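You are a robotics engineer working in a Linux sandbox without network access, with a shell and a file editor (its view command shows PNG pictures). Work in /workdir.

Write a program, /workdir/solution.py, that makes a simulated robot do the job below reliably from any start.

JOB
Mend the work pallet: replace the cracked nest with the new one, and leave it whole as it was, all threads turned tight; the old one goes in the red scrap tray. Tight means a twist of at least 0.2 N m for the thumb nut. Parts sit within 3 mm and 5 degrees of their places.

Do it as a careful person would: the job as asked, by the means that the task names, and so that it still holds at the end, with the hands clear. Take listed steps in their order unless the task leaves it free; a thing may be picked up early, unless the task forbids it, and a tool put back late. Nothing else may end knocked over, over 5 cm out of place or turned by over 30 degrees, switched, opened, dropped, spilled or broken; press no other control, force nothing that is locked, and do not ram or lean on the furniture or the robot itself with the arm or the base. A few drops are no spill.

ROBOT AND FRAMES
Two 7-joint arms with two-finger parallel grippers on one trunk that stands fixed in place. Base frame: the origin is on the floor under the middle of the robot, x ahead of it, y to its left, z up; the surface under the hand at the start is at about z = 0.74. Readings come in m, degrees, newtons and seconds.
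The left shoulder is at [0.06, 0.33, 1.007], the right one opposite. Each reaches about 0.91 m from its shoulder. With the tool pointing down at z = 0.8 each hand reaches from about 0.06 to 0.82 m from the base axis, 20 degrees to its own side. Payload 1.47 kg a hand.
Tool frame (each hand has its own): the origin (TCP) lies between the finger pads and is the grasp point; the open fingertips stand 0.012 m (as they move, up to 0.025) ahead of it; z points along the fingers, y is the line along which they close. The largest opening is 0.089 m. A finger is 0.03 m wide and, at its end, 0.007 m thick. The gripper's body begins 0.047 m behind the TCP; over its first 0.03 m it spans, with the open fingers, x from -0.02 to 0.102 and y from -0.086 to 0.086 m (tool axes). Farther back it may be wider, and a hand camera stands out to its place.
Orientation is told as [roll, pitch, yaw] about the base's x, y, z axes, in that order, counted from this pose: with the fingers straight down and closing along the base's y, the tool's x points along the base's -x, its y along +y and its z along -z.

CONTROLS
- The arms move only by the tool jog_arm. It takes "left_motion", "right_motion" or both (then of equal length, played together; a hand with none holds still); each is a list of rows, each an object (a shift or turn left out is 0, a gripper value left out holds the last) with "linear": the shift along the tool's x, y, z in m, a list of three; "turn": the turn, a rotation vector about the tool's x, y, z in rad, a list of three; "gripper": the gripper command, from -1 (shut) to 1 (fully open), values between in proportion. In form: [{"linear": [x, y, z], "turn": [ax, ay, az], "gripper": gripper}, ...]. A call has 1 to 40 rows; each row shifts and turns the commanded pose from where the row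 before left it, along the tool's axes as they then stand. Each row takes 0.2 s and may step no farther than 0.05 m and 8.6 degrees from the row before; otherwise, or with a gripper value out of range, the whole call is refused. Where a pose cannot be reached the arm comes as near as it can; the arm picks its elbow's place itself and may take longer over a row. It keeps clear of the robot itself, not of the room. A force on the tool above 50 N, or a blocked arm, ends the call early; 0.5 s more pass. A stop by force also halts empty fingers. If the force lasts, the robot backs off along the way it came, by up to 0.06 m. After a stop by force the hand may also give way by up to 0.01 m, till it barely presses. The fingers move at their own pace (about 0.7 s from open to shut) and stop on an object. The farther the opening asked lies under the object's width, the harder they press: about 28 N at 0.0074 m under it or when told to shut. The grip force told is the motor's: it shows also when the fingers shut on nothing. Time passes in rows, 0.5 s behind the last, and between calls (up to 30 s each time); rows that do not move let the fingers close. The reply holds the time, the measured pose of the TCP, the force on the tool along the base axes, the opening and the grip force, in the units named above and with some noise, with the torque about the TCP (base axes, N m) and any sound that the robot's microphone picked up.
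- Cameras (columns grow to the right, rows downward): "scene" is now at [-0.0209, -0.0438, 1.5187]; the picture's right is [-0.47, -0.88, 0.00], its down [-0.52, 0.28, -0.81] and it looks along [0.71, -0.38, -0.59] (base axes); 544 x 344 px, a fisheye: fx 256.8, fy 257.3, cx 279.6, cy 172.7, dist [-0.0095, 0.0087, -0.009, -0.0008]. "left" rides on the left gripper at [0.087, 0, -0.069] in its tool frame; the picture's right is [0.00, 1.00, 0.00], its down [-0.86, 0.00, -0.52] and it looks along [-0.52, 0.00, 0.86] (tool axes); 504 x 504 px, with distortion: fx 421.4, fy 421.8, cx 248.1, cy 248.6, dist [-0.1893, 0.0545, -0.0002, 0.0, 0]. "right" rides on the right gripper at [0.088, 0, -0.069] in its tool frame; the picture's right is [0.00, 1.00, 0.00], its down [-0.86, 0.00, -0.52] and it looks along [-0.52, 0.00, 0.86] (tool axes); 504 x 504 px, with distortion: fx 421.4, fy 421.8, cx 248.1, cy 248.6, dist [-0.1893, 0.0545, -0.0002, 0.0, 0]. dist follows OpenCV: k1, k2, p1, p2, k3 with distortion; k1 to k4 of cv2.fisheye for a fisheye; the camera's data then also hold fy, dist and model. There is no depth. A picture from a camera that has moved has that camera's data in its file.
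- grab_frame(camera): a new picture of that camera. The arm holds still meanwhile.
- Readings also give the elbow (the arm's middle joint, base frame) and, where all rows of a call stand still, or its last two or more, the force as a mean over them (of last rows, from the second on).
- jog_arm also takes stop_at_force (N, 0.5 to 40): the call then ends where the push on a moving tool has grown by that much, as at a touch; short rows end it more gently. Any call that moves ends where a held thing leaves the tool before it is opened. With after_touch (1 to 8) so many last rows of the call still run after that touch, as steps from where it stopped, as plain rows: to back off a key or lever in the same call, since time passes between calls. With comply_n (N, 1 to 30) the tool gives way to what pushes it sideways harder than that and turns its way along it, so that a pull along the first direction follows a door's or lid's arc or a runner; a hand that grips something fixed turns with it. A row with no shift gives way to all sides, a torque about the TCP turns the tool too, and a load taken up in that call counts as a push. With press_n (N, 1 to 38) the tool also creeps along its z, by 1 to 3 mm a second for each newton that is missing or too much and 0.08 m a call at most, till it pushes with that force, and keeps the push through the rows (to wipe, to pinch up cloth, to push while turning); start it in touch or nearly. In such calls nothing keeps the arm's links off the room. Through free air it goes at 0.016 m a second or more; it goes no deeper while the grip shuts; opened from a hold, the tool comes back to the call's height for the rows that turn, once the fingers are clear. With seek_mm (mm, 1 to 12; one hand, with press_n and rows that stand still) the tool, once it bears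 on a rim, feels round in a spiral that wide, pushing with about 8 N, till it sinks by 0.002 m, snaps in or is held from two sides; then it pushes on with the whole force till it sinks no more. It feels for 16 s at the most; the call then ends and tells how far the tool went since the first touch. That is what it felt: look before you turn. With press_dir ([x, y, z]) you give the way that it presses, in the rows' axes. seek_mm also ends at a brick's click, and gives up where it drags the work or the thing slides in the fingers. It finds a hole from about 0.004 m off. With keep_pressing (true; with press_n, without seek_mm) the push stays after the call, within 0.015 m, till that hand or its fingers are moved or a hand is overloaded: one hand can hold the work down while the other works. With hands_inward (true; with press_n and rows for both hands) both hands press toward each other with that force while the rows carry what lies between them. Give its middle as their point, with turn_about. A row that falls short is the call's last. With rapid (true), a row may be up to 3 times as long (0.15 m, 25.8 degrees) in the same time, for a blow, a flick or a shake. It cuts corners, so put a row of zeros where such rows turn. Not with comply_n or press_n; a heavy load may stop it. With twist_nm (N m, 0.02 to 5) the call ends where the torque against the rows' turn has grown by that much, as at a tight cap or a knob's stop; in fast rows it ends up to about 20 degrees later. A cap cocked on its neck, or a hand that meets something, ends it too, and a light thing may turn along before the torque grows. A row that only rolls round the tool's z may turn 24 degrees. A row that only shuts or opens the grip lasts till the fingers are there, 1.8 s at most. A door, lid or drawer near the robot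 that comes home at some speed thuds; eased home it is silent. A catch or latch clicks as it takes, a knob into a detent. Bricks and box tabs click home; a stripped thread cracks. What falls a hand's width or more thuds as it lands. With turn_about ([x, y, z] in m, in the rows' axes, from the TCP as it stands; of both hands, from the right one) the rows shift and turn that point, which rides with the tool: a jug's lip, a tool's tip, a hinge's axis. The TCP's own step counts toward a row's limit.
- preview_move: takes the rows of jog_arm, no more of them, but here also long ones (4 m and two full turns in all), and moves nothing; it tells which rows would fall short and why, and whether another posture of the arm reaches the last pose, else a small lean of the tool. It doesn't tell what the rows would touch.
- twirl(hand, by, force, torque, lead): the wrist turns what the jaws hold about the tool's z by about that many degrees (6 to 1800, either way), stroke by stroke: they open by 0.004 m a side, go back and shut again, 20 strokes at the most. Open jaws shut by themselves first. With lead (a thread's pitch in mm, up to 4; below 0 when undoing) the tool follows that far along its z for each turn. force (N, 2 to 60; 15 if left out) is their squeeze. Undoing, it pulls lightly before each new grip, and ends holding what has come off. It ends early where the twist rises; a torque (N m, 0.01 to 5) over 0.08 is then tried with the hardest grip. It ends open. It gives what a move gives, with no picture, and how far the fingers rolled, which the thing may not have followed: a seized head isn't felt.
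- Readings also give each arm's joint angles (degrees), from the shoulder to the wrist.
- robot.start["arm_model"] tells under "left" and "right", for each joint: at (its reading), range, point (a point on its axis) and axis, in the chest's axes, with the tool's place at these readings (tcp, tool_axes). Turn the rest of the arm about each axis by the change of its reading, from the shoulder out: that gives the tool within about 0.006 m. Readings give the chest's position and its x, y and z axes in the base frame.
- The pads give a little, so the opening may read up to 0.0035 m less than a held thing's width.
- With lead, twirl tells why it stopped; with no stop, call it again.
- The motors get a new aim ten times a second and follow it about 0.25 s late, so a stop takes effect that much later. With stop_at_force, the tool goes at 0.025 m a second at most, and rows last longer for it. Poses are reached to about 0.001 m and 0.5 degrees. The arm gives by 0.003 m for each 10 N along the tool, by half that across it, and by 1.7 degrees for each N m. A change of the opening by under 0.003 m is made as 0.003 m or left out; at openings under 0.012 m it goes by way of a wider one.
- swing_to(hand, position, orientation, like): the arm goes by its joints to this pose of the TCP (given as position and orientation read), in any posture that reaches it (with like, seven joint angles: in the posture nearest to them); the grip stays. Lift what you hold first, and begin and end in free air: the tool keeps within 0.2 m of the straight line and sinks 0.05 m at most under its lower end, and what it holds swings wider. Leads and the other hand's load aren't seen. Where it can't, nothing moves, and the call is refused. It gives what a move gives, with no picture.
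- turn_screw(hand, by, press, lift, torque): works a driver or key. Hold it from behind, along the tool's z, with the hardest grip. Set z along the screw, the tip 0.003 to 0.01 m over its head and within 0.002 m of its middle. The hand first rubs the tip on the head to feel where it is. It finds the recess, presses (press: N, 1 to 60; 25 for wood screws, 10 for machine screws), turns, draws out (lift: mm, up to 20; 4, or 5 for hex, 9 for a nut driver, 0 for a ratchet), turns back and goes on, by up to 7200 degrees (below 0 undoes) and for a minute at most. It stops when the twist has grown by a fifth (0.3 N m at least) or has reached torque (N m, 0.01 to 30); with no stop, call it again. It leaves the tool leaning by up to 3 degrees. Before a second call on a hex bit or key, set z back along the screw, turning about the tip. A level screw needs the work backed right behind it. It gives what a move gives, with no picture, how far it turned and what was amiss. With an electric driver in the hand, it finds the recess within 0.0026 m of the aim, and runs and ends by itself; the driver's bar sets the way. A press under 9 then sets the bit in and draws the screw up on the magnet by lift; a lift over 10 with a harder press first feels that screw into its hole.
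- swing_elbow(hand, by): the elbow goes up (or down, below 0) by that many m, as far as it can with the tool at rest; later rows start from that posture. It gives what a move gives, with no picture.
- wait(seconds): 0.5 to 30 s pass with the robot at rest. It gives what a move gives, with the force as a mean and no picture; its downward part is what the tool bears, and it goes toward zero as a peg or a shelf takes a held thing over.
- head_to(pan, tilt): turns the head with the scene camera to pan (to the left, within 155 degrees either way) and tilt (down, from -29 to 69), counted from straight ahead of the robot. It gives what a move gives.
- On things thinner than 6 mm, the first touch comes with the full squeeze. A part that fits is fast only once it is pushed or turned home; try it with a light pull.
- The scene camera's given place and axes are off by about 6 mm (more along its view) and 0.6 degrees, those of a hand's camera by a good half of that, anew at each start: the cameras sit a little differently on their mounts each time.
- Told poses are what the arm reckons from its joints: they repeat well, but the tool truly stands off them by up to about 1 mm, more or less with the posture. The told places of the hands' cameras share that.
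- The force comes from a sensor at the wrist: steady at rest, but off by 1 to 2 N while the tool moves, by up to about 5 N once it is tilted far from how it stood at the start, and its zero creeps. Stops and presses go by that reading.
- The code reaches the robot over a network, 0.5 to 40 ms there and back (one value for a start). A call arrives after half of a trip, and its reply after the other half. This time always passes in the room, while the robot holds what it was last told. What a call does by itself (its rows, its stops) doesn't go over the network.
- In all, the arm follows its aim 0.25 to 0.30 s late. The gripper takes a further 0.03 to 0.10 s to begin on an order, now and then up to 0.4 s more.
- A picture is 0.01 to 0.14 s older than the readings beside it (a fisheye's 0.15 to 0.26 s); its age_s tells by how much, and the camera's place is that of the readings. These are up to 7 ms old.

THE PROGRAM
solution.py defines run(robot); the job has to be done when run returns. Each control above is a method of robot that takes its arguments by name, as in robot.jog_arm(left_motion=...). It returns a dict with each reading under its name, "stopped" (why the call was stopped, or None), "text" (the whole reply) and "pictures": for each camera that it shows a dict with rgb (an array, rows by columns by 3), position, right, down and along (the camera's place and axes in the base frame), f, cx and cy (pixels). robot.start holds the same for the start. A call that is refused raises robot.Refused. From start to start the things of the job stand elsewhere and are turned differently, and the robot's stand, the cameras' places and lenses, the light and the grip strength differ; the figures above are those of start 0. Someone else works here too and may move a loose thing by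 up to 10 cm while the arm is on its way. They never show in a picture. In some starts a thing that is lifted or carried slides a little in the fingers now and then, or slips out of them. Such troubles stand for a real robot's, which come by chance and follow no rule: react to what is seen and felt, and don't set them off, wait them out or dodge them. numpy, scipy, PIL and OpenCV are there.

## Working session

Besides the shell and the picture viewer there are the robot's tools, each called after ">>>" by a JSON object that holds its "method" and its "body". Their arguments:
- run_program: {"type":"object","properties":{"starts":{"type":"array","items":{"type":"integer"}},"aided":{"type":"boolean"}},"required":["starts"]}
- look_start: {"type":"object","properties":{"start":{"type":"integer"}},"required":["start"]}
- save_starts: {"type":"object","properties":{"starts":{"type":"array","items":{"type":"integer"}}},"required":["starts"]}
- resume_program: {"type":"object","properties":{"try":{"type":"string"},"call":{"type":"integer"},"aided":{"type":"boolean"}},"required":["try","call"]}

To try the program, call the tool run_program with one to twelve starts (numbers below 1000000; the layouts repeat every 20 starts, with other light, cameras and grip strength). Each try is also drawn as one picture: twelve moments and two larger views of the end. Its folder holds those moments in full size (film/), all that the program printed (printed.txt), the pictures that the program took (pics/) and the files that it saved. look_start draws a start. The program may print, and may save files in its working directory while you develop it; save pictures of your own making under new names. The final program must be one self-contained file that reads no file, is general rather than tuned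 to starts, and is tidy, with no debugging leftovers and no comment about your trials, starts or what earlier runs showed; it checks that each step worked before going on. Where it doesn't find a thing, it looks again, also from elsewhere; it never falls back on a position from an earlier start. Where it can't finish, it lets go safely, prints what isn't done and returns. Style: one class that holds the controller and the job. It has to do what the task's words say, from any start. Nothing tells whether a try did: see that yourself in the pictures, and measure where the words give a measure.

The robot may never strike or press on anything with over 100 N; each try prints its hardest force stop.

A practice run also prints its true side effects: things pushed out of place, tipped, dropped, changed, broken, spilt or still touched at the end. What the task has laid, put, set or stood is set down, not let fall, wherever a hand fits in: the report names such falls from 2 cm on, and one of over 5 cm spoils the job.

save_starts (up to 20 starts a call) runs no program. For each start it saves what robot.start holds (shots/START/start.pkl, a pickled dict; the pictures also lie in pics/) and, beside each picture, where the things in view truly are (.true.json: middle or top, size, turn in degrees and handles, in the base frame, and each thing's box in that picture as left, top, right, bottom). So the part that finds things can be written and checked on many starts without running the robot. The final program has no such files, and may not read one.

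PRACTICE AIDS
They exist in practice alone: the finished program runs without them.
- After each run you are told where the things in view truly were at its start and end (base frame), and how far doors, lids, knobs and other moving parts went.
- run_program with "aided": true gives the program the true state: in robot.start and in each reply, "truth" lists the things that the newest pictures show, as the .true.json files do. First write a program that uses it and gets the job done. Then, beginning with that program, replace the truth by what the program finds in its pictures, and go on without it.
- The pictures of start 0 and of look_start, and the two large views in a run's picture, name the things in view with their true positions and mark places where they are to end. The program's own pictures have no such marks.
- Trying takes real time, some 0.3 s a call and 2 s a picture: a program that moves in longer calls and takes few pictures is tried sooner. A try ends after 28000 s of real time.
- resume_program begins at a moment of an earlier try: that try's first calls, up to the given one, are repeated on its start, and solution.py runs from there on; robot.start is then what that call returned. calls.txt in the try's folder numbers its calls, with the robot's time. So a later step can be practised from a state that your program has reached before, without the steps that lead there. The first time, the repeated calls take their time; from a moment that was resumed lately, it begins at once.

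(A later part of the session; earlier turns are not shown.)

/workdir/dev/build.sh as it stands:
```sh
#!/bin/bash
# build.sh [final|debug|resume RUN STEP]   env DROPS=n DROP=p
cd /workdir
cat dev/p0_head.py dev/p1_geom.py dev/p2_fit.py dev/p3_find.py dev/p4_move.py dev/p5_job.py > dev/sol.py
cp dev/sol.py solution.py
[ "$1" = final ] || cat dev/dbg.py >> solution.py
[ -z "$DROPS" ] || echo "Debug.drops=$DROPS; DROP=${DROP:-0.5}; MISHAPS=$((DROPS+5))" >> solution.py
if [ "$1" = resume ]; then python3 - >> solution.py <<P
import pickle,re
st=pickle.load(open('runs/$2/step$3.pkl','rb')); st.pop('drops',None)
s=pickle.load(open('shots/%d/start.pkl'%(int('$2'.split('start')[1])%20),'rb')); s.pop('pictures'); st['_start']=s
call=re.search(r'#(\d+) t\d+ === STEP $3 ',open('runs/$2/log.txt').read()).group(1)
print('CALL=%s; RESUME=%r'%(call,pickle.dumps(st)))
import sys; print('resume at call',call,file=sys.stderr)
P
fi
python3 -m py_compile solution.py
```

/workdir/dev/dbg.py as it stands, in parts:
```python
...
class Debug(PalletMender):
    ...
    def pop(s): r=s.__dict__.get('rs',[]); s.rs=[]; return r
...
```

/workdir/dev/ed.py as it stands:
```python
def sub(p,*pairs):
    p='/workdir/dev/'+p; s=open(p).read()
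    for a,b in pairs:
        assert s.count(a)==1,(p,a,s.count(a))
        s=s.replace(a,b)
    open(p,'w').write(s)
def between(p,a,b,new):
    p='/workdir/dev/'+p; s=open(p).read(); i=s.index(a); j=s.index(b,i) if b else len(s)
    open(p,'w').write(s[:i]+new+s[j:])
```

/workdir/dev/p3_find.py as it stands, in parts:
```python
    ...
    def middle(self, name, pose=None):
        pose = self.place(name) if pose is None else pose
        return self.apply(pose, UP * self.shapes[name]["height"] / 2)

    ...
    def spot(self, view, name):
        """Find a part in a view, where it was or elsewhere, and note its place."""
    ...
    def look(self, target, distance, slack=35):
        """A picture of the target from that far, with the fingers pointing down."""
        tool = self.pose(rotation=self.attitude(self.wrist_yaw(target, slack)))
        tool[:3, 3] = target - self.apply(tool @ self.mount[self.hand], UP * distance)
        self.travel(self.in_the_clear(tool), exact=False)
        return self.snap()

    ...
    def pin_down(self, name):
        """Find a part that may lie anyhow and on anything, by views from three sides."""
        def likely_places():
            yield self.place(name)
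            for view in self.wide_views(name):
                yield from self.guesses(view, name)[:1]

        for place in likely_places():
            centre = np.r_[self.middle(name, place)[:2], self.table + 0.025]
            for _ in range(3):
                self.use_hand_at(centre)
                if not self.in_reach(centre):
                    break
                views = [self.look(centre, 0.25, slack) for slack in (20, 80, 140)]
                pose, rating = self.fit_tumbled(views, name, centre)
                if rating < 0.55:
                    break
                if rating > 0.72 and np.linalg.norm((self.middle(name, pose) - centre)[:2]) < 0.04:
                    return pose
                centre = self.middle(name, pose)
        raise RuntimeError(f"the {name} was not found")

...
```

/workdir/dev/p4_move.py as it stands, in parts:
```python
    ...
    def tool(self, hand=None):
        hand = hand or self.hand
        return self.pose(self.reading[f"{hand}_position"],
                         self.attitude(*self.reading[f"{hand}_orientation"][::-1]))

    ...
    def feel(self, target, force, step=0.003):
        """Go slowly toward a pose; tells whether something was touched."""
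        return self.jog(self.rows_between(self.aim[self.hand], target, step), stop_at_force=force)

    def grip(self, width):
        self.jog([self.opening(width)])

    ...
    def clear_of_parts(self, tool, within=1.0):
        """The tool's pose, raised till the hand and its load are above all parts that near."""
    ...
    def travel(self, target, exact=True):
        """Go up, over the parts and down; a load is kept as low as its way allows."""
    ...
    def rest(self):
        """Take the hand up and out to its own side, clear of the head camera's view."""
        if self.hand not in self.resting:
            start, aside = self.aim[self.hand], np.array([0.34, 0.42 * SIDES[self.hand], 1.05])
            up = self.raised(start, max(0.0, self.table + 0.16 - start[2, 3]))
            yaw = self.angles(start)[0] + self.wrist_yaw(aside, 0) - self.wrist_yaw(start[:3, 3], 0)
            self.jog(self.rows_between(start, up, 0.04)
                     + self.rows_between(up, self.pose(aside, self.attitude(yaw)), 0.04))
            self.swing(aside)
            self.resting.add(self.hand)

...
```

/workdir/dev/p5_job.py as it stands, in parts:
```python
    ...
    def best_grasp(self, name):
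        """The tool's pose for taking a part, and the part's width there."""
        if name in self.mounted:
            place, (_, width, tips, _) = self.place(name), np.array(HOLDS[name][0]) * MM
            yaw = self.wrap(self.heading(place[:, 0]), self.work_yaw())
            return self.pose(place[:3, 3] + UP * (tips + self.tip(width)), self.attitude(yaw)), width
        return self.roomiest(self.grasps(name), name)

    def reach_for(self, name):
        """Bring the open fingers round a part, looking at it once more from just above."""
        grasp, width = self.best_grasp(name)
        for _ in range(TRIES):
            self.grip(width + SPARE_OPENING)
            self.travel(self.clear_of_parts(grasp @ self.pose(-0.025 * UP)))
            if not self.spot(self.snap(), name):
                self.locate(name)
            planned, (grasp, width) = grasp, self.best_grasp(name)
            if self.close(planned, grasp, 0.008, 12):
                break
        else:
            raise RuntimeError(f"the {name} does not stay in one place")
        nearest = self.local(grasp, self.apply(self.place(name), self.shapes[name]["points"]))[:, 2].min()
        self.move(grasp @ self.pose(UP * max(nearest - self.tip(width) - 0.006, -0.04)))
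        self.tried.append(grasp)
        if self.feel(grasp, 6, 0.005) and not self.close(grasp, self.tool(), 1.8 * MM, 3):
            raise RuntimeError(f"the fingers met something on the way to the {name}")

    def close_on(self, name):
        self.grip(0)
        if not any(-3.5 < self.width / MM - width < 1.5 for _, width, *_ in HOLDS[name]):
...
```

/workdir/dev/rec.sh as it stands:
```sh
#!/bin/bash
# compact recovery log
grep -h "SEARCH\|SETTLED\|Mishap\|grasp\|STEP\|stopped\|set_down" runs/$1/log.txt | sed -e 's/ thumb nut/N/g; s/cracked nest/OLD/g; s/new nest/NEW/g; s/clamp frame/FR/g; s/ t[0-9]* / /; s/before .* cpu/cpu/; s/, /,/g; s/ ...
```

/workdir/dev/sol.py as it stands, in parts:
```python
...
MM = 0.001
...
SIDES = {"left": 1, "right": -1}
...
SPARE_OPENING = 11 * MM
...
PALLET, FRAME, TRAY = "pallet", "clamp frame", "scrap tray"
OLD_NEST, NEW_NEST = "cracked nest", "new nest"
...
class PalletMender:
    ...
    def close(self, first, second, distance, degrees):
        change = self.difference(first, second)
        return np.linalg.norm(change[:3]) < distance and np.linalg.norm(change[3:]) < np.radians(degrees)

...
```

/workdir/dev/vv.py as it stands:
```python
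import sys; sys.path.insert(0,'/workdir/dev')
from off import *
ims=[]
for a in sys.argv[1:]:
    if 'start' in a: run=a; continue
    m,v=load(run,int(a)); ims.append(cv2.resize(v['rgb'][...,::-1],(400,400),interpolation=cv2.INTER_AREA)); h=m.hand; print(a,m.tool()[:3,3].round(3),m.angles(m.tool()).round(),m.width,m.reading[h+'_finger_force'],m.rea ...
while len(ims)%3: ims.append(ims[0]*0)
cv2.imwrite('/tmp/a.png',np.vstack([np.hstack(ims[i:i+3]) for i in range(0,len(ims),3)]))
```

>>> {"method": "run_program", "body": {"starts": [65,66,67,69,70,71,72,73,74,75,76,80], "aided": true}}

```text
start 65: the program ran to its end; ended at 1150 s after 677 calls; force stops 0; side effects: none; picture: runs/030_start65/film.png
truly, at the start (base frame, m): number four pallet middle [0.488, 0.022, 0.763], turned -112.0 degrees; new nest middle [0.536, 0.227, 0.755], turned 24.0 degrees; clamp frame middle [0.488, 0.022, 0.77], turned -112.0 degrees; thumb nut middle [0.508, 0.072, 0.787], turned -112.0 degrees; thumb nut middle [0.468, -0.028, 0.787], turned -112.0 degrees; cracked nest middle [0.488, 0.022, 0.775], turned -112.0 degrees; red scrap tray top [0.56, -0.18, 0.744], turned -90.0 degrees; red scrap tray middle [0.56, -0.18, 0.755], turned -90.0 degrees; pallet leaflet middle [0.794, -0.023, 0.873], turned -105.0 degrees
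truly, at the end (base frame, m): number four pallet middle [0.485, 0.018, 0.763], turned -105.0 degrees; new nest middle [0.485, 0.017, 0.775], turned 75.0 degrees; clamp frame middle [0.485, 0.017, 0.77], turned -104.0 degrees; thumb nut middle [0.499, 0.07, 0.787], turned -83.0 degrees; thumb nut middle [0.471, -0.034, 0.787], turned -90.0 degrees; cracked nest middle [0.561, -0.181, 0.759], turned -81.0 degrees; red scrap tray top [0.56, -0.18, 0.744], turned -90.0 degrees; red scrap tray middle [0.56, -0.18, 0.755], turned -90.0 degrees
Mishap: the cracked nest was dropped.
Mishap: the clamp frame was dropped.
Mishap: the first thumb nut slipped out of the fingers.
The first thumb nut is tight at 0.31 N m.
Mishap: the second thumb nut was dropped (feel).
Mishap: the second thumb nut was dropped.
Mishap: the second thumb nut was dropped (feel).
The second thumb nut is tight at 0.31 N m.
The pallet is mended.

start 66: the program ran to its end; ended at 1117 s after 667 calls; force stops 0; side effects: none; picture: runs/030_start66/film.png
truly, at the start (base frame, m): number four pallet middle [0.357, 0.031, 0.763], turned -100.0 degrees; new nest middle [0.508, 0.116, 0.755], turned 143.0 degrees; clamp frame middle [0.357, 0.031, 0.77], turned -100.0 degrees; thumb nut middle [0.367, 0.084, 0.787], turned -100.0 degrees; thumb nut middle [0.348, -0.022, 0.787], turned -100.0 degrees; cracked nest middle [0.357, 0.031, 0.775], turned -100.0 degrees; red scrap tray top [0.46, -0.23, 0.744], turned -90.0 degrees; red scrap tray middle [0.46, -0.23, 0.755], turned -90.0 degrees; pallet leaflet middle [0.714, 0.098, 0.873], turned -95.0 degrees
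truly, at the end (base frame, m): number four pallet middle [0.376, 0.026, 0.763], turned -109.0 degrees; new nest middle [0.376, 0.026, 0.775], turned 71.0 degrees; clamp frame middle [0.376, 0.026, 0.77], turned -109.0 degrees; thumb nut middle [0.393, 0.077, 0.787], turned -87.0 degrees; thumb nut middle [0.358, -0.025, 0.787], turned 46.0 degrees; cracked nest middle [0.462, -0.228, 0.759], turned -70.0 degrees; red scrap tray top [0.46, -0.23, 0.744], turned -90.0 degrees; red scrap tray middle [0.46, -0.23, 0.755], turned -90.0 degrees
Mishap: the first thumb nut was dropped (feel).
Mishap: the first thumb nut was dropped.
Mishap: the first thumb nut was dropped (feel).
Mishap: the first thumb nut is not seen clearly in the fingers.
Mishap: the first thumb nut was dropped.
The first thumb nut is tight at 0.30 N m.
The second thumb nut is tight at 0.31 N m.
The pallet is mended.

start 67: the program ran to its end; ended at 973 s after 581 calls; force stops 0; side effects: none; picture: runs/030_start67/film.png
truly, at the start (base frame, m): number four pallet middle [0.365, -0.091, 0.763], turned -84.0 degrees; new nest middle [0.463, 0.08, 0.755], turned 160.0 degrees; clamp frame middle [0.365, -0.091, 0.77], turned -84.0 degrees; thumb nut middle [0.359, -0.037, 0.787], turned -84.0 degrees; thumb nut middle [0.371, -0.145, 0.787], turned -84.0 degrees; cracked nest middle [0.365, -0.091, 0.775], turned -84.0 degrees; red scrap tray top [0.46, -0.28, 0.744], turned -90.0 degrees; red scrap tray middle [0.46, -0.28, 0.755], turned -90.0 degrees; pallet leaflet middle [0.677, -0.023, 0.873], turned -101.0 degrees
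truly, at the end (base frame, m): number four pallet middle [0.368, -0.105, 0.763], turned -78.0 degrees; new nest middle [0.369, -0.106, 0.775], turned 102.0 degrees; clamp frame middle [0.369, -0.106, 0.77], turned -78.0 degrees; thumb nut middle [0.357, -0.052, 0.787], turned -138.0 degrees; thumb nut middle [0.379, -0.158, 0.787], turned -29.0 degrees; cracked nest middle [0.462, -0.281, 0.759], turned -82.0 degrees; red scrap tray top [0.46, -0.28, 0.744], turned -90.0 degrees; red scrap tray middle [0.46, -0.28, 0.755], turned -90.0 degrees
Mishap: the second thumb nut was dropped (hem).
Mishap: the second thumb nut slipped out of the fingers.
Mishap: the second thumb nut was dropped (hem).
Mishap: the cracked nest slipped out of the fingers.
The first thumb nut is tight at 0.32 N m.
The second thumb nut is tight at 0.28 N m.
The pallet is mended.

start 69: the program ran to its end; ended at 1185 s after 687 calls; force stops 0; side effects: none; picture: runs/030_start69/film.png
truly, at the start (base frame, m): number four pallet middle [0.37, -0.023, 0.763], turned -103.0 degrees; new nest middle [0.505, 0.018, 0.755], turned 3.0 degrees; clamp frame middle [0.37, -0.023, 0.77], turned -103.0 degrees; thumb nut middle [0.381, 0.03, 0.787], turned -103.0 degrees; thumb nut middle [0.358, -0.076, 0.787], turned -103.0 degrees; cracked nest middle [0.37, -0.023, 0.775], turned -103.0 degrees; red scrap tray top [0.46, -0.28, 0.744], turned -90.0 degrees; pallet leaflet middle [0.676, 0.083, 0.873], turned -94.0 degrees; red scrap tray middle [0.46, -0.28, 0.755], turned -90.0 degrees
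truly, at the end (base frame, m): number four pallet middle [0.385, -0.019, 0.763], turned -107.0 degrees; new nest middle [0.386, -0.018, 0.775], turned -107.0 degrees; clamp frame middle [0.386, -0.018, 0.77], turned -107.0 degrees; thumb nut middle [0.401, 0.033, 0.787], turned -148.0 degrees; thumb nut middle [0.37, -0.07, 0.787], turned 156.0 degrees; cracked nest middle [0.464, -0.278, 0.759], turned -102.0 degrees; red scrap tray top [0.46, -0.28, 0.744], turned -90.0 degrees; red scrap tray middle [0.46, -0.28, 0.755], turned -90.0 degrees
Mishap: the second thumb nut was dropped (hem).
Mishap: the second thumb nut was dropped (feel).
Mishap: the second thumb nut slipped out of the fingers.
Mishap: the second thumb nut was dropped (feel).
Mishap: the second thumb nut was dropped (hem).
Mishap: the second thumb nut was dropped (hem).
Mishap: the second thumb nut was dropped (hem).
The first thumb nut is tight at 0.28 N m.
The second thumb nut is tight at 0.31 N m.
The pallet is mended.

start 70: the program ran to its end; ended at 1136 s after 656 calls; force stops 0; side effects: none; picture: runs/030_start70/film.png
truly, at the start (base frame, m): number four pallet middle [0.572, -0.042, 0.763], turned -95.0 degrees; new nest middle [0.498, 0.248, 0.755], turned 144.0 degrees; clamp frame middle [0.572, -0.042, 0.77], turned -95.0 degrees; thumb nut middle [0.577, 0.012, 0.787], turned -95.0 degrees; thumb nut middle [0.567, -0.096, 0.787], turned -95.0 degrees; cracked nest middle [0.572, -0.042, 0.775], turned -95.0 degrees; red scrap tray top [0.56, -0.23, 0.744], turned -90.0 degrees; red scrap tray middle [0.56, -0.23, 0.755], turned -90.0 degrees; pallet leaflet middle [0.775, 0.103, 0.873], turned -82.0 degrees
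truly, at the end (base frame, m): number four pallet middle [0.572, -0.05, 0.763], turned -99.0 degrees; new nest middle [0.571, -0.05, 0.775], turned 81.0 degrees; clamp frame middle [0.571, -0.05, 0.77], turned -99.0 degrees; thumb nut middle [0.58, 0.003, 0.787], turned 20.0 degrees; thumb nut middle [0.563, -0.104, 0.787], turned -76.0 degrees; cracked nest middle [0.563, -0.232, 0.759], turned -95.0 degrees; red scrap tray top [0.56, -0.23, 0.744], turned -90.0 degrees; red scrap tray middle [0.56, -0.23, 0.755], turned -90.0 degrees
Mishap: the first thumb nut was dropped (hem).
Mishap: the second thumb nut was dropped (hem).
Mishap: the fingers did not close squarely on the second thumb nut.
Mishap: the second thumb nut was dropped.
Mishap: the second thumb nut was dropped (hem).
Mishap: the second thumb nut was dropped.
The first thumb nut is tight at 0.30 N m.
The second thumb nut is tight at 0.31 N m.
The pallet is mended.

start 71: the program ran to its end; ended at 689 s after 374 calls; force stops 0; side effects: none; picture: runs/030_start71/film.png
truly, at the start (base frame, m): number four pallet middle [0.372, -0.024, 0.763], turned -120.0 degrees; new nest middle [0.544, 0.173, 0.755], turned 145.0 degrees; clamp frame middle [0.372, -0.024, 0.77], turned -120.0 degrees; thumb nut middle [0.399, 0.023, 0.787], turned -120.0 degrees; thumb nut middle [0.345, -0.071, 0.787], turned -120.0 degrees; cracked nest middle [0.372, -0.024, 0.775], turned -120.0 degrees; red scrap tray top [0.393, -0.208, 0.744], turned 100.0 degrees; red scrap tray middle [0.393, -0.208, 0.755], turned 100.0 degrees; pallet leaflet middle [0.721, -0.147, 0.873], turned -74.0 degrees
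truly, at the end (base frame, m): number four pallet middle [0.367, -0.02, 0.763], turned -124.0 degrees; new nest middle [0.544, 0.173, 0.755], turned 145.0 degrees; clamp frame middle [0.367, -0.021, 0.77], turned -124.0 degrees; thumb nut middle [0.346, -0.107, 0.754], turned 16.0 degrees; thumb nut middle [0.264, 0.044, 0.752], turned 105.0 degrees; cracked nest middle [0.367, -0.02, 0.775], turned -124.0 degrees; red scrap tray top [0.364, -0.196, 0.744], turned 107.0 degrees; red scrap tray middle [0.364, -0.196, 0.755], turned 107.0 degrees
Mishap: the first thumb nut was dropped (hem).
Mishap: the first thumb nut was dropped (feel).
Mishap: the second thumb nut was dropped (hem).
Mishap: the fingers got no hold of the second thumb nut.
Mishap: the fingers got no hold of the second thumb nut.
Mishap: the fingers got no hold of the second thumb nut.
Mishap: the fingers got no hold of the second thumb nut.
Mishap: the fingers got no hold of the second thumb nut.
Mishap: the fingers got no hold of the second thumb nut.
Mishap: the fingers got no hold of the second thumb nut.
Mishap: the fingers got no hold of the second thumb nut.
Not done: take off the clamp frame; put the cracked nest in the scrap tray; fit the new nest; fit the clamp frame; screw the first thumb nut tight; screw the second thumb nut tight; check the pallet.

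start 72: the program ran to its end; ended at 1106 s after 707 calls; force stops 0; side effects: none; picture: runs/030_start72/film.png
truly, at the start (base frame, m): number four pallet middle [0.463, 0.13, 0.763], turned -76.0 degrees; new nest middle [0.44, -0.02, 0.755], turned -58.0 degrees; clamp frame middle [0.463, 0.13, 0.77], turned -76.0 degrees; thumb nut middle [0.45, 0.183, 0.787], turned -76.0 degrees; thumb nut middle [0.475, 0.078, 0.787], turned -76.0 degrees; cracked nest middle [0.463, 0.13, 0.775], turned -76.0 degrees; red scrap tray top [0.499, -0.173, 0.744], turned 85.0 degrees; red scrap tray middle [0.499, -0.173, 0.755], turned 85.0 degrees; pallet leaflet middle [0.771, -0.018, 0.873], turned -97.0 degrees
truly, at the end (base frame, m): number four pallet middle [0.461, 0.131, 0.763], turned -77.0 degrees; new nest middle [0.428, -0.025, 0.755], turned -53.0 degrees; clamp frame middle [0.461, 0.131, 0.77], turned -77.0 degrees; thumb nut middle [0.449, 0.183, 0.787], turned -77.0 degrees; thumb nut middle [0.451, 0.013, 0.752], turned 152.0 degrees; cracked nest middle [0.461, 0.131, 0.775], turned -77.0 degrees; red scrap tray top [0.499, -0.173, 0.744], turned 85.0 degrees; red scrap tray middle [0.499, -0.173, 0.755], turned 85.0 degrees
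Mishap: the first thumb nut was dropped.
Mishap: the first thumb nut slipped out of the fingers.
Mishap: the first thumb nut was dropped (hem).
Mishap: the first thumb nut slipped out of the fingers.
Mishap: the first thumb nut slipped out of the fingers.
Mishap: the first thumb nut was not found.
Mishap: the first thumb nut was not found.
Mishap: the first thumb nut was not found.
Mishap: the first thumb nut was not found.
Mishap: the first thumb nut was not found.
Mishap: the first thumb nut was not found.
Not done: take off the second thumb nut; take off the clamp frame; put the cracked nest in the scrap tray; fit the new nest; fit the clamp frame; screw the first thumb nut tight; screw the second thumb nut tight; check the pallet.

start 73: the program ran to its end; ended at 1285 s after 728 calls; force stops 0; side effects: none; picture: runs/030_start73/film.png
truly, at the start (base frame, m): number four pallet middle [0.414, 0.028, 0.763], turned -102.0 degrees; new nest middle [0.434, 0.225, 0.755], turned 109.0 degrees; clamp frame middle [0.414, 0.028, 0.77], turned -102.0 degrees; thumb nut middle [0.425, 0.08, 0.787], turned -102.0 degrees; thumb nut middle [0.402, -0.025, 0.787], turned -102.0 degrees; cracked nest middle [0.414, 0.028, 0.775], turned -102.0 degrees; red scrap tray top [0.51, -0.18, 0.744], turned -90.0 degrees; red scrap tray middle [0.51, -0.18, 0.755], turned -90.0 degrees; pallet leaflet middle [0.721, 0.114, 0.873], turned -101.0 degrees
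truly, at the end (base frame, m): number four pallet middle [0.432, 0.023, 0.763], turned -105.0 degrees; new nest middle [0.432, 0.023, 0.775], turned 75.0 degrees; clamp frame middle [0.432, 0.023, 0.77], turned -105.0 degrees; thumb nut middle [0.446, 0.075, 0.787], turned -171.0 degrees; thumb nut middle [0.418, -0.029, 0.787], turned 174.0 degrees; cracked nest middle [0.512, -0.179, 0.759], turned -72.0 degrees; red scrap tray top [0.51, -0.18, 0.744], turned -90.0 degrees; red scrap tray middle [0.51, -0.18, 0.755], turned -90.0 degrees
Mishap: the first thumb nut was dropped (hem).
Mishap: the first thumb nut was dropped.
Mishap: the first thumb nut was dropped (hem).
Mishap: the first thumb nut was dropped.
Mishap: the first thumb nut was dropped (hem).
Mishap: the second thumb nut was dropped (hem).
The first thumb nut is tight at 0.30 N m.
The second thumb nut is tight at 0.32 N m.
The pallet is mended.

start 74: the program ran to its end; ended at 405 s after 256 calls; force stops 0; side effects: none; picture: runs/030_start74/film.png
truly, at the start (base frame, m): number four pallet middle [0.358, -0.014, 0.763], turned -68.0 degrees; new nest middle [0.403, 0.157, 0.755], turned 101.0 degrees; clamp frame middle [0.358, -0.014, 0.77], turned -68.0 degrees; thumb nut middle [0.337, 0.036, 0.787], turned -68.0 degrees; thumb nut middle [0.378, -0.064, 0.787], turned -68.0 degrees; cracked nest middle [0.358, -0.014, 0.775], turned -68.0 degrees; red scrap tray top [0.46, -0.28, 0.744], turned -90.0 degrees; red scrap tray middle [0.46, -0.28, 0.755], turned -90.0 degrees; pallet leaflet middle [0.711, -0.057, 0.873], turned -82.0 degrees
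truly, at the end (base frame, m): number four pallet middle [0.358, -0.012, 0.763], turned -67.0 degrees; new nest middle [0.403, 0.157, 0.755], turned 101.0 degrees; clamp frame middle [0.358, -0.012, 0.77], turned -67.0 degrees; thumb nut middle [0.337, 0.038, 0.787], turned -67.0 degrees; thumb nut middle [0.251, -0.161, 0.754], turned -95.0 degrees; cracked nest middle [0.357, -0.012, 0.775], turned -67.0 degrees; red scrap tray top [0.46, -0.28, 0.744], turned -90.0 degrees; red scrap tray middle [0.46, -0.28, 0.755], turned -90.0 degrees
Mishap: the first thumb nut was dropped (feel).
Mishap: the first thumb nut was dropped (hem).
Mishap: the left hand did not get to [ 0.273 -0.162  0.837].
Mishap: the left hand did not get to [ 0.273 -0.162  0.837].
Mishap: the left hand did not get to [ 0.273 -0.162  0.837].
Mishap: the left hand did not get to [ 0.273 -0.162  0.837].
Mishap: the left hand did not get to [ 0.273 -0.162  0.837].
Mishap: the left hand did not get to [ 0.273 -0.162  0.837].
Mishap: the left hand did not get to [ 0.273 -0.162  0.837].
Mishap: the left hand did not get to [ 0.273 -0.162  0.837].
Mishap: the left hand did not get to [ 0.273 -0.162  0.837].
Not done: take off the second thumb nut; take off the clamp frame; put the cracked nest in the scrap tray; fit the new nest; fit the clamp frame; screw the first thumb nut tight; screw the second thumb nut tight; check the pallet.

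start 75: the program ran to its end; ended at 895 s after 529 calls; force stops 0; side effects: none; picture: runs/030_start75/film.png
truly, at the start (base frame, m): number four pallet middle [0.433, -0.006, 0.763], turned -133.0 degrees; new nest middle [0.349, 0.223, 0.755], turned -100.0 degrees; clamp frame middle [0.433, -0.006, 0.77], turned -133.0 degrees; thumb nut middle [0.469, 0.034, 0.787], turned -133.0 degrees; thumb nut middle [0.396, -0.046, 0.787], turned -133.0 degrees; cracked nest middle [0.433, -0.006, 0.775], turned -133.0 degrees; red scrap tray top [0.46, -0.23, 0.744], turned -90.0 degrees; pallet leaflet middle [0.703, 0.127, 0.873], turned -76.0 degrees; red scrap tray middle [0.46, -0.23, 0.755], turned -90.0 degrees
truly, at the end (base frame, m): number four pallet middle [0.423, -0.006, 0.763], turned -129.0 degrees; new nest middle [0.424, -0.007, 0.775], turned -129.0 degrees; clamp frame middle [0.423, -0.007, 0.77], turned -129.0 degrees; thumb nut middle [0.458, 0.035, 0.787], turned 127.0 degrees; thumb nut middle [0.389, -0.048, 0.787], turned -75.0 degrees; cracked nest middle [0.46, -0.231, 0.759], turned -72.0 degrees; red scrap tray top [0.46, -0.23, 0.744], turned -90.0 degrees; red scrap tray middle [0.46, -0.23, 0.755], turned -90.0 degrees
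Mishap: the first thumb nut was dropped.
Mishap: the clamp frame was dropped (feel).
Mishap: the clamp frame was dropped (feel).
The first thumb nut is tight at 0.31 N m.
The second thumb nut is tight at 0.32 N m.
The pallet is mended.

start 76: the program ran to its end; ended at 954 s after 563 calls; force stops 0; side effects: none; picture: runs/030_start76/film.png
truly, at the start (base frame, m): number four pallet middle [0.335, 0.12, 0.763], turned -104.0 degrees; new nest middle [0.459, 0.072, 0.755], turned -176.0 degrees; clamp frame middle [0.335, 0.12, 0.77], turned -104.0 degrees; thumb nut middle [0.349, 0.172, 0.787], turned -104.0 degrees; thumb nut middle [0.322, 0.067, 0.787], turned -104.0 degrees; cracked nest middle [0.335, 0.12, 0.775], turned -104.0 degrees; red scrap tray top [0.46, -0.13, 0.744], turned -90.0 degrees; red scrap tray middle [0.46, -0.13, 0.755], turned -90.0 degrees; pallet leaflet middle [0.698, 0.062, 0.873], turned -94.0 degrees
truly, at the end (base frame, m): number four pallet middle [0.347, 0.107, 0.763], turned -109.0 degrees; new nest middle [0.347, 0.107, 0.775], turned -109.0 degrees; clamp frame middle [0.346, 0.107, 0.77], turned -109.0 degrees; thumb nut middle [0.365, 0.158, 0.787], turned -62.0 degrees; thumb nut middle [0.329, 0.056, 0.787], turned 18.0 degrees; cracked nest middle [0.462, -0.13, 0.759], turned -133.0 degrees; red scrap tray top [0.46, -0.13, 0.744], turned -90.0 degrees; red scrap tray middle [0.46, -0.13, 0.755], turned -90.0 degrees
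Mishap: the first thumb nut was dropped.
Mishap: the clamp frame was dropped (feel).
Mishap: the new nest was dropped.
Mishap: the clamp frame was dropped (feel).
Mishap: the first thumb nut was dropped (feel).
The first thumb nut is tight at 0.31 N m.
The second thumb nut is tight at 0.32 N m.
The pallet is mended.

start 80: the program ran to its end; ended at 917 s after 538 calls; force stops 0; side effects: none; picture: runs/030_start80/film.png
truly, at the start (base frame, m): number four pallet middle [0.484, -0.024, 0.763], turned -112.0 degrees; new nest middle [0.665, 0.176, 0.755], turned -10.0 degrees; clamp frame middle [0.484, -0.024, 0.77], turned -112.0 degrees; thumb nut middle [0.504, 0.026, 0.787], turned -112.0 degrees; thumb nut middle [0.464, -0.074, 0.787], turned -112.0 degrees; cracked nest middle [0.484, -0.024, 0.775], turned -112.0 degrees; red scrap tray top [0.51, -0.28, 0.744], turned -90.0 degrees; red scrap tray middle [0.51, -0.28, 0.755], turned -90.0 degrees; pallet leaflet middle [0.758, -0.145, 0.873], turned -100.0 degrees
truly, at the end (base frame, m): number four pallet middle [0.478, -0.026, 0.763], turned -115.0 degrees; new nest middle [0.478, -0.026, 0.775], turned -115.0 degrees; clamp frame middle [0.478, -0.025, 0.77], turned -114.0 degrees; thumb nut middle [0.501, 0.024, 0.787], turned -90.0 degrees; thumb nut middle [0.456, -0.075, 0.787], turned 149.0 degrees; cracked nest middle [0.512, -0.28, 0.759], turned -81.0 degrees; red scrap tray top [0.51, -0.28, 0.744], turned -90.0 degrees; red scrap tray middle [0.51, -0.28, 0.755], turned -90.0 degrees
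Mishap: the first thumb nut was dropped.
Mishap: the first thumb nut was dropped.
Mishap: the first thumb nut was dropped.
The first thumb nut is tight at 0.32 N m.
The second thumb nut is tight at 0.31 N m.
The pallet is mended.
```

```bash
cd /workdir; dev/rec.sh 030_start71 170 | grep -v SEARCH| sed -n '17,32p'; echo; dev/rec.sh 030_start72 190 | sed -n '3,44p' | uniq; echo; grep -m8 "out of reach\|grasp" runs/030_start74/log.txt | cut -c1-230 | tail -4;  grep -m2 "out of reach" runs/030_start74/log.txt | cut -c1-230
```

```text
#228   grasp [91.  0.  0.] 0.028 crowd 579 strain 12 [-21.5,-0,28.8][180,66.2,180]
#228   grasp DRAW OUT 0 [61.  0.  0.] crowd 565 [-13.5,5.5,21.6][-180,66.2,150]
Mishap: the fingers got no hold of the secondN.
#246 SETTLED secondN False  [0.37,0.5,0.44,0.51,0.42,0.51,0.8,0.82,0.8,0.84,0.39,0.46] [358,-108,751] lean 65 [([0.357,-0.108],0.729,-26,65),([0.264,0.044],0.74,105,0)]
#246   grasp [87.  0.  0.] 0.028 crowd 572 strain 11 [-25.4,0,29][180,65.4,180]
#246   grasp DRAW OUT 1 [57.  0.  0.] crowd 567 [-17.5,5.5,21.8][180,65.4,150]
Mishap: the fingers got no hold of the secondN.
#264 SETTLED secondN False  [0.48,0.54,0.44,0.49,0.42,0.53,0.87,0.89,0.88,0.9,0.45,0.51] [349,-103,751] lean 66 [([0.348,-0.103],0.729,-23,65),([0.264,0.044],0.74,105,0)]
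#264   grasp DRAW OUT 2 [89.  0.  0.] crowd 1086 [-10.9,0,21.7][180,65.6,180]
Mishap: the fingers got no hold of the secondN.
#282 SETTLED secondN False  [0.41,0.56,0.44,0.53,0.45,0.55,0.73,0.78,0.74,0.78,0.37,0.58] [350,-110,752] lean 90 [([0.35,-0.11],0.734,29,90),([0.264,0.044],0.74,105,0)]
#282   grasp DRAW OUT 3 [74.  0.  0.] crowd 77 [-0.5,8.5,16.8][-0,89.9,-45]
Mishap: the fingers got no hold of the secondN.
#306 SETTLED secondN False  [0.42,0.5,0.45,0.55,0.44,0.56,0.63,0.74,0.64,0.74,0.39,0.48] [347,-105,752] lean 90 [([0.346,-0.106],0.734,16,90),([0.264,0.044],0.74,105,0)]
#306   grasp DRAW OUT 4 [16.  0.  0.] crowd 1080 [0,12,16.8][180,89.8,90]
Mishap: the fingers got no hold of the secondN.

Mishap: the firstN was dropped.
#102 SEARCH 'firstN' [98,100,102] [0.3757,0.0963,0.7652] cpu 1.0
#102 SETTLED firstN False  [0.51,0.74,0.74,0.76,0.74,0.76,0.9,0.92,0.73,0.76,0.89,0.91] [346,122,753] lean 179 [([0.449,0.183],0.775,-77,0),([0.346,0.122],0.74,80,180)]
#102   grasp [50.  0.  0.] 0.028 crowd 23 strain 6 [-0.3,-0,3.5][-0,1,0]
#105   grasp [50.  0.  0.] 0.028 crowd 23 strain 1 [-0.3,0,3.5][-0,1,0]
  #111 jog_arm stopped in row 17 (left hand): the held thing left the tool
Mishap: the firstN slipped out of the fingers.
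#125 SEARCH 'firstN' [121,123,125] [0.3446,0.1052,0.7652] cpu 0.9
#125 SETTLED firstN False  [0.41,0.56,0.41,0.56,0.41,0.56,0.87,0.91,0.87,0.93,0.47,0.6] [372,88,754] lean 90 [([0.449,0.183],0.775,-77,0),([0.373,0.089],0.736,-120,90)]
#125   grasp [149.  10.  -0.] 0.028 crowd 0 strain 34 [17.7,0,22.1][180,80.2,-0]
#128   grasp [149.  10.  -0.] 0.028 crowd 0 strain 29 [17.7,0,22.1][180,80.2,-0]
Mishap: the firstN was dropped (hem).
#149 SEARCH 'firstN' [145,147,149] [0.5198,0.0563,0.7652] cpu 0.9
#149 SETTLED firstN False  [0.36,0.45,0.46,0.58,0.39,0.55,0.84,0.88,0.84,0.89,0.48,0.59] [523,48,753] lean 65 [([0.449,0.183],0.775,-77,0),([0.524,0.048],0.732,-81,64)]
#149   grasp [131.  10.  -0.] 0.028 crowd 0 strain 23 [5.7,-0,29.3][180,55,-0]
#152   grasp [131.  10.  -0.] 0.028 crowd 0 strain 21 [5.7,-0,29.3][180,55,-0]
  #158 jog_arm stopped in row 4 (left hand): the held thing left the tool
Mishap: the firstN slipped out of the fingers.
#172 SEARCH 'firstN' [168,170,172] [0.5112,0.0514,0.7652] cpu 1.0
#178 SEARCH 'firstN' [174,176,178] [0.4942,-0.0132,0.7531] cpu 1.0
#178 SETTLED firstN False  [0.42,0.48,0.36,0.74,0.66,0.67,0.66,0.67,0.67,0.68,0.52,0.7,0.81,0.82] [495,-13,753] lean 178 [([0.449,0.183],0.775,-77,0),([0.495,-0.013],0.74,-92,180)]
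#178   grasp [ 51. -10.   0.] 0.028 crowd 38 strain 10 [1.1,0,3.9][0,12.4,0]
#181   grasp [ 51. -10.   0.] 0.028 crowd 38 strain 5 [1.1,0,3.9][0,12.4,0]
  #187 jog_arm stopped in row 6 (left hand): the held thing left the tool
Mishap: the firstN slipped out of the fingers.
#201 SEARCH 'firstN' [197,199,201] [0.4762,-0.0042,0.7652] cpu 1.0
#209 SEARCH 'firstN' [205,207,209] [0.4442,0.0124,0.7652] cpu 1.0
#221 SEARCH 'firstN' [217,219,221] [0.4435,0.0123,0.7652] cpu 0.9
#229 SEARCH 'firstN' [225,227,229] [0.4433,0.0118,0.7652] cpu 0.9
#237 SEARCH 'firstN' [233,235,237] [0.4487,0.0153,0.7652] cpu 0.9
#245 SEARCH 'firstN' [241,243,245] [0.4449,0.0124,0.7652] cpu 0.9
#253 SEARCH 'firstN' [249,251,253] [0.4441,0.0147,0.7652] cpu 0.8
#261 SEARCH 'firstN' [257,259,261] [0.4476,0.0117,0.7652] cpu 0.8
Mishap: the firstN was not found.
#274 SEARCH 'firstN' [270,272,274] [0.4762,-0.0042,0.7652] cpu 0.9
#282 SEARCH 'firstN' [278,280,282] [0.4441,0.0122,0.7652] cpu 0.9
#294 SEARCH 'firstN' [290,292,294] [0.4435,0.0121,0.7652] cpu 0.9
#302 SEARCH 'firstN' [298,300,302] [0.4436,0.0115,0.7652] cpu 0.8

  #145 jog_arm None {'left hand out of reach, approached as far as the arm can': 'row 1 (row 1: the arm would meet the other arm; short by 0.005 m and 8.0 degrees)'}
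#146 t244   grasp [176. -20.   0.] 0.028 crowd 20 strain 57 [-16.7, 0.0, 25.8][180.0, 67.9, 180.0]
#146 t244   grasp [176. -20.   0.] 0.028 crowd 20 strain 57 [-16.7, 0.0, 25.8][180.0, 67.9, 180.0]
  #148 jog_arm None {'left hand out of reach, approached as far as the arm can': 'row 1 (row 1: the arm would meet the other arm; short by 0.004 m and 7.0 degrees)'}
  #130 jog_arm None {'left hand out of reach, approached as far as the arm can': 'row 1 (row 1: the arm would meet the other arm; short by 0.003 m and 5.0 degrees)'}
  #133 jog_arm None {'left hand out of reach, approached as far as the arm can': 'row 1 (row 1: the arm would meet the other arm; short by 0.004 m and 7.0 degrees)'}
```

```bash
cd /workdir; python3 dev/vv.py 030_start71 224 226 228 >/dev/null; cp /tmp/a.png /tmp/b.png; python3 dev/vv.py 030_start72 205 207 209 >/dev/null; python3 -c "
from PIL import Image
a,b=Image.open('/tmp/b.png'),Image.open('/tmp/a.png'); im=Image.new('RGB',(a.width,a.height*2)); im.paste(a,(0,0)); im.paste(b,(0,a.height)); im.save('/tmp/a.png')"; grep "SEARCH" runs/030_start72/log.txt | sed -n 7,9p | cut -c1-230; grep "MOVED" runs/030_start71/log.txt; grep -h "took\|DROP" runs/030_start72/log.txt | cut -c1-200; sed -n '/def snap/,/def eye/p' dev/p2_fit.py
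```

```text
#209 t354 SEARCH 'first thumb nut' [205, 207, 209] [0.4442, 0.0124, 0.7652] before [0.47, 0.58, 0.31, 0.81, 0.43, 0.54, 0.43, 0.54, 0.48, 0.57, 0.39, 0.56, 0.53, 0.61] cpu 1.0
#221 t373 SEARCH 'first thumb nut' [217, 219, 221] [0.4435, 0.0123, 0.7652] before [0.49, 0.59, 0.41, 0.53, 0.43, 0.48, 0.44, 0.5, 0.45, 0.59, 0.48, 0.54] cpu 0.9
#229 t384 SEARCH 'first thumb nut' [225, 227, 229] [0.4433, 0.0118, 0.7652] before [0.52, 0.58, 0.47, 0.48, 0.48, 0.48, 0.46, 0.5, 0.48, 0.56, 0.43, 0.58] cpu 0.9
  #51 MOVED number four pallet [1. 2. 0.] 10 []
  #231 MOVED red scrap tray [ 1. -2.  0.] 11 ['stop_at_force']
  #232 MOVED red scrap tray [-18.  12.   2.] 1 []
  #233 MOVED red scrap tray [ 2. -2.  0.] 1 []
  #250 MOVED red scrap tray [-4.  5.  2.] 1 []
  #251 MOVED red scrap tray [ 5. -4. -1.] 1 []
  #268 MOVED number four pallet [-5.  3. -4.] 1 []
  #286 MOVED number four pallet [2. 1. 2.] 1 []
  #286 MOVED red scrap tray [-19.   6.   3.] 1 []
  #287 MOVED red scrap tray [ 5. -1.  0.] 1 []
  #328 MOVED number four pallet [-3. -1. -2.] 1 []
  #328 MOVED red scrap tray [-1. -2.  1.] 1 []
#87 t172 took first thumb nut [0.97, 0.95] [-0.2, 0.6, 37.0][179.8, -0.2, -170.1] bias [0.6, 0.1, -0.6][0.0, 0.0, 0.0] w 0.0279 27.8
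#87 t172 DROP first thumb nut 6 11
#110 t204 took first thumb nut [0.92, 0.95] [0.1, 0.8, 3.6][-0.1, 0.9, 0.2] bias [0.6, 0.0, -0.7][0.0, 0.0, 0.0] w 0.0279 28.0
#133 t239 took first thumb nut [0.85, 0.84] [18.1, 0.7, 22.0][-178.6, 80.1, 1.7] bias [1.0, -0.1, -0.7][0.0, 0.0, 0.0] w 0.0272 27.8
#135 t246 DROP hem True
#157 t278 took first thumb nut [0.6, 0.61] [5.5, 0.9, 28.8][-179.9, 54.9, 0.4] bias [-0.4, -0.0, 0.1][0.0, 0.0, 0.0] w 0.0268 28.0
#186 t322 took first thumb nut [0.71, 0.74] [1.5, 0.5, 3.6][-0.2, 12.6, 0.2] bias [0.9, 0.0, -0.7][0.0, 0.0, 0.0] w 0.0276 28.3
    def snap(self, camera=None):
        """A new picture with its camera's data, its colour masks and the fingers in it."""
        camera = camera or self.hand
        picture = self.robot.grab_frame(camera=camera)["pictures"][camera]
        view = dict(picture, camera=camera, told=self.told_pose(picture), fingers=[])
        view["tool"] = self.tool()
        if camera in SIDES:
            view["tool"] = view["told"] @ np.linalg.inv(self.mount[camera])
            view["fingers"] = [(self.finger_solids(self.width), view["tool"])]
        smooth = cv2.GaussianBlur(np.asarray(picture["rgb"], np.float32), (0, 0), 0.6)
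        view["smooth"] = smooth
        view["grain"] = 0.5 + 2 * float(np.median(np.abs(np.diff(smooth, axis=1))))
        rgb = cv2.GaussianBlur(smooth, (0, 0), 0.6) + 4
        light = rgb.mean(2)
        plain = (light >= np.median(light)) & (np.ptp(rgb, axis=2) < 0.3 * rgb.max(2))
        white = np.median(rgb[plain], 0) if plain.any() else np.full(3, light.max())
        red, green, blue = np.moveaxis(np.log(rgb / white), 2, 0)
        warm, yellow = red - green, green - blue
        view["light"] = light / white.mean()
        view["glare"] = light > max(0.95 * light.max(), 1.1 * white.mean())
        lit = view["light"] > 0.12
        brass = lit & (yellow > 0.45) & (warm < 0.6)
        view["colour"] = {
            NEW_NEST: lit & (warm + yellow < -0.35) & (yellow < -0.12),
            OLD_NEST: lit & (np.abs(yellow - 0.28) < 0.16) & (np.abs(warm - 0.2) < 0.17),
            TRAY: lit & (warm > 0.38) & (yellow < 0.2),
            PALLET: view["light"] < 0.6, NUTS[0]: brass, NUTS[1]: brass}
        return view

    def eye(self, view):
```

View /tmp/a.png

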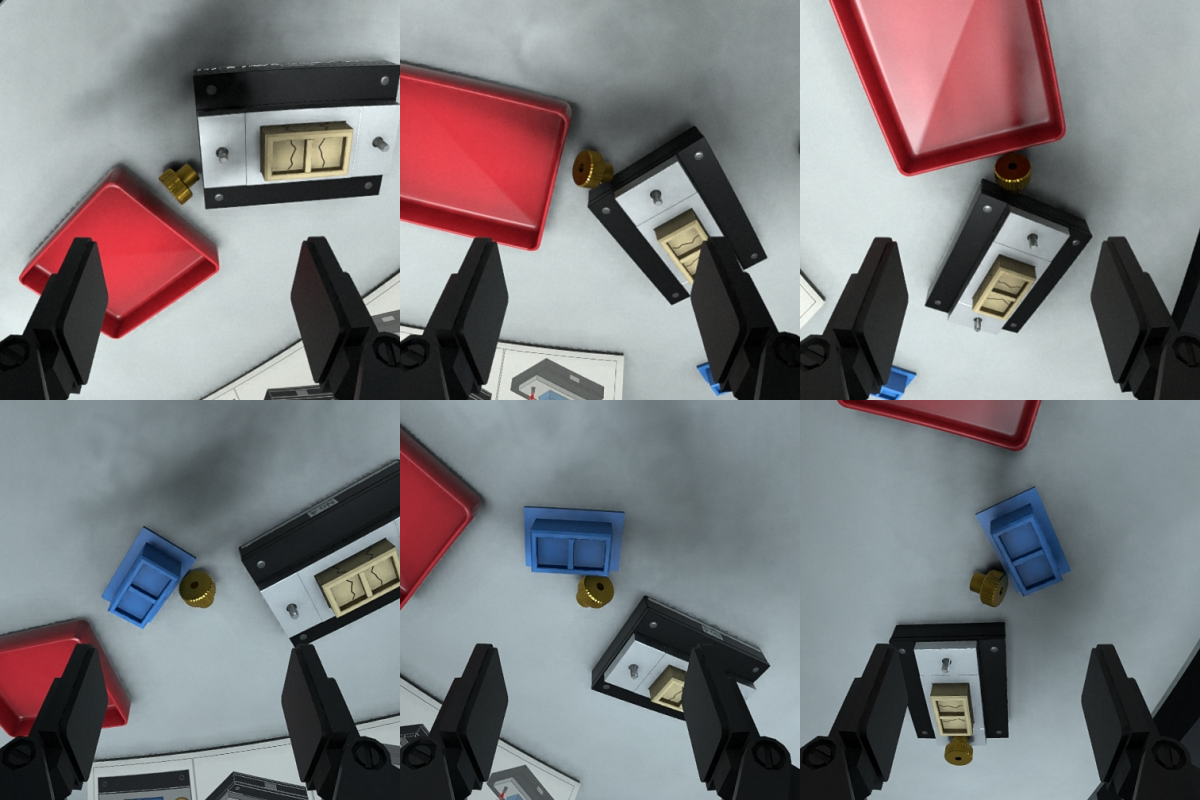

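```bash
cd /workdir; cat > /tmp/e6.py <<'E'
import sys; sys.path.insert(0,'dev')
from ed import *
sub('p5_job.py',
("""            self.grip(width + SPARE_OPENING)
            self.travel(self.clear_of_parts(grasp @""","""            self.tried.append(grasp)
            self.grip(width + SPARE_OPENING)
            self.travel(self.clear_of_parts(grasp @"""),
("planned, (grasp, width) = grasp, self.best_grasp(name)","planned, (grasp, width) = self.tried.pop(), self.best_grasp(name)"),
("""        self.grip(width + SPARE_OPENING)
        self.travel(self.clear_of_parts(grasp))
        self.tried.append(grasp)
        self.feel(grasp, 6, 0.005)
""","""        self.tried.append(grasp)
        self.grip(width + SPARE_OPENING)
        self.travel(self.clear_of_parts(grasp))
        if self.feel(grasp, 4, 0.005) and not self.close(grasp, self.tool(), 4 * MM, 3):
            raise RuntimeError(f"the fingers find no room beside the {name}")
"""))
sub('p4_move.py',("np.array([0.34, 0.42 * SIDES[self.hand], 1.05])","np.array([0.3, 0.52 * SIDES[self.hand], 1.07])"))
sub('p3_find.py',("""                views = [self.look(centre, 0.25, slack)""","""                for other in sorted({TRAY, NEW_NEST} & set(self.loose) - {name}):
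                    if np.linalg.norm(self.middle(other) - centre) < 0.15:
                        self.spot(self.look(self.middle(other), 0.26), other)
                views = [self.look(centre, 0.25, slack)"""))
E
python3 /tmp/e6.py; grep -h "spot scrap tray True" runs/030_start7[0356]/log.txt | cut -c1-170 | head -14
```

```text
#413 t714 spot scrap tray True [0.98, 0.97, 0.97, 0.96, 0.97] [561.8, -230.4, 740.0][0.0, 0.0, 90.0] [([0.56, -0.23], 0.74, -90.0, 0)]
#423 t729 spot scrap tray True [0.98, 0.75, 0.74, 0.65, 0.72] [559.2, -232.0, 740.0][0.0, 0.0, 90.0] [([0.56, -0.23], 0.74, -90.0, 0)]
#431 t737 spot scrap tray True [0.85, 0.86, 0.85, 0.85, 0.85] [561.9, -230.3, 740.0][0.0, 0.0, 90.0] [([0.56, -0.23], 0.74, -90.0, 0)]
#472 t846 spot scrap tray True [0.95, 0.95, 0.95, 0.95, 0.93] [511.9, -180.4, 739.7][0.0, 0.0, 90.2] [([0.51, -0.18], 0.74, -90.0, 0)]
#482 t862 spot scrap tray True [0.97, 0.66, 0.67, 0.65, 0.69] [511.2, -182.2, 739.7][0.0, 0.0, 90.4] [([0.51, -0.18], 0.74, -90.0, 0)]
#490 t870 spot scrap tray True [0.84, 0.84, 0.84, 0.84, 0.82] [511.8, -180.7, 739.7][0.0, 0.0, 90.2] [([0.51, -0.18], 0.74, -90.0, 0)]
#249 t433 spot scrap tray True [0.93, 0.93, 0.93, 0.93, 0.93] [457.7, -229.8, 739.6][0.0, 0.0, 90.5] [([0.46, -0.23], 0.74, -90.0, 0)]
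#259 t449 spot scrap tray True [0.96, 0.73, 0.73, 0.68, 0.7] [458.7, -229.6, 739.6][0.0, 0.0, 90.4] [([0.46, -0.23], 0.74, -90.0, 0)]
#267 t457 spot scrap tray True [0.82, 0.82, 0.82, 0.82, 0.81] [457.7, -230.3, 739.6][0.0, 0.0, 90.4] [([0.46, -0.23], 0.74, -90.0, 0)]
#212 t393 spot scrap tray True [0.95, 0.96, 0.95, 0.95, 0.94] [462.3, -130.6, 740.3][0.0, 0.0, 90.0] [([0.46, -0.13], 0.74, -90.0, 0)]
#222 t409 spot scrap tray True [0.99, 0.89, 0.71, 0.7, 0.71] [460.1, -131.3, 740.3][0.0, 0.0, 89.9] [([0.46, -0.13], 0.74, -90.0, 0)]
#230 t418 spot scrap tray True [0.85, 0.85, 0.84, 0.84, 0.8] [462.0, -130.8, 740.3][0.0, 0.0, 90.0] [([0.46, -0.13], 0.74, -90.0, 0)]
```

```bash
cd /workdir; DROPS=5 DROP=0.2 dev/build.sh debug; echo "HEM=0.15" >> solution.py
```

```text
(no output)
```

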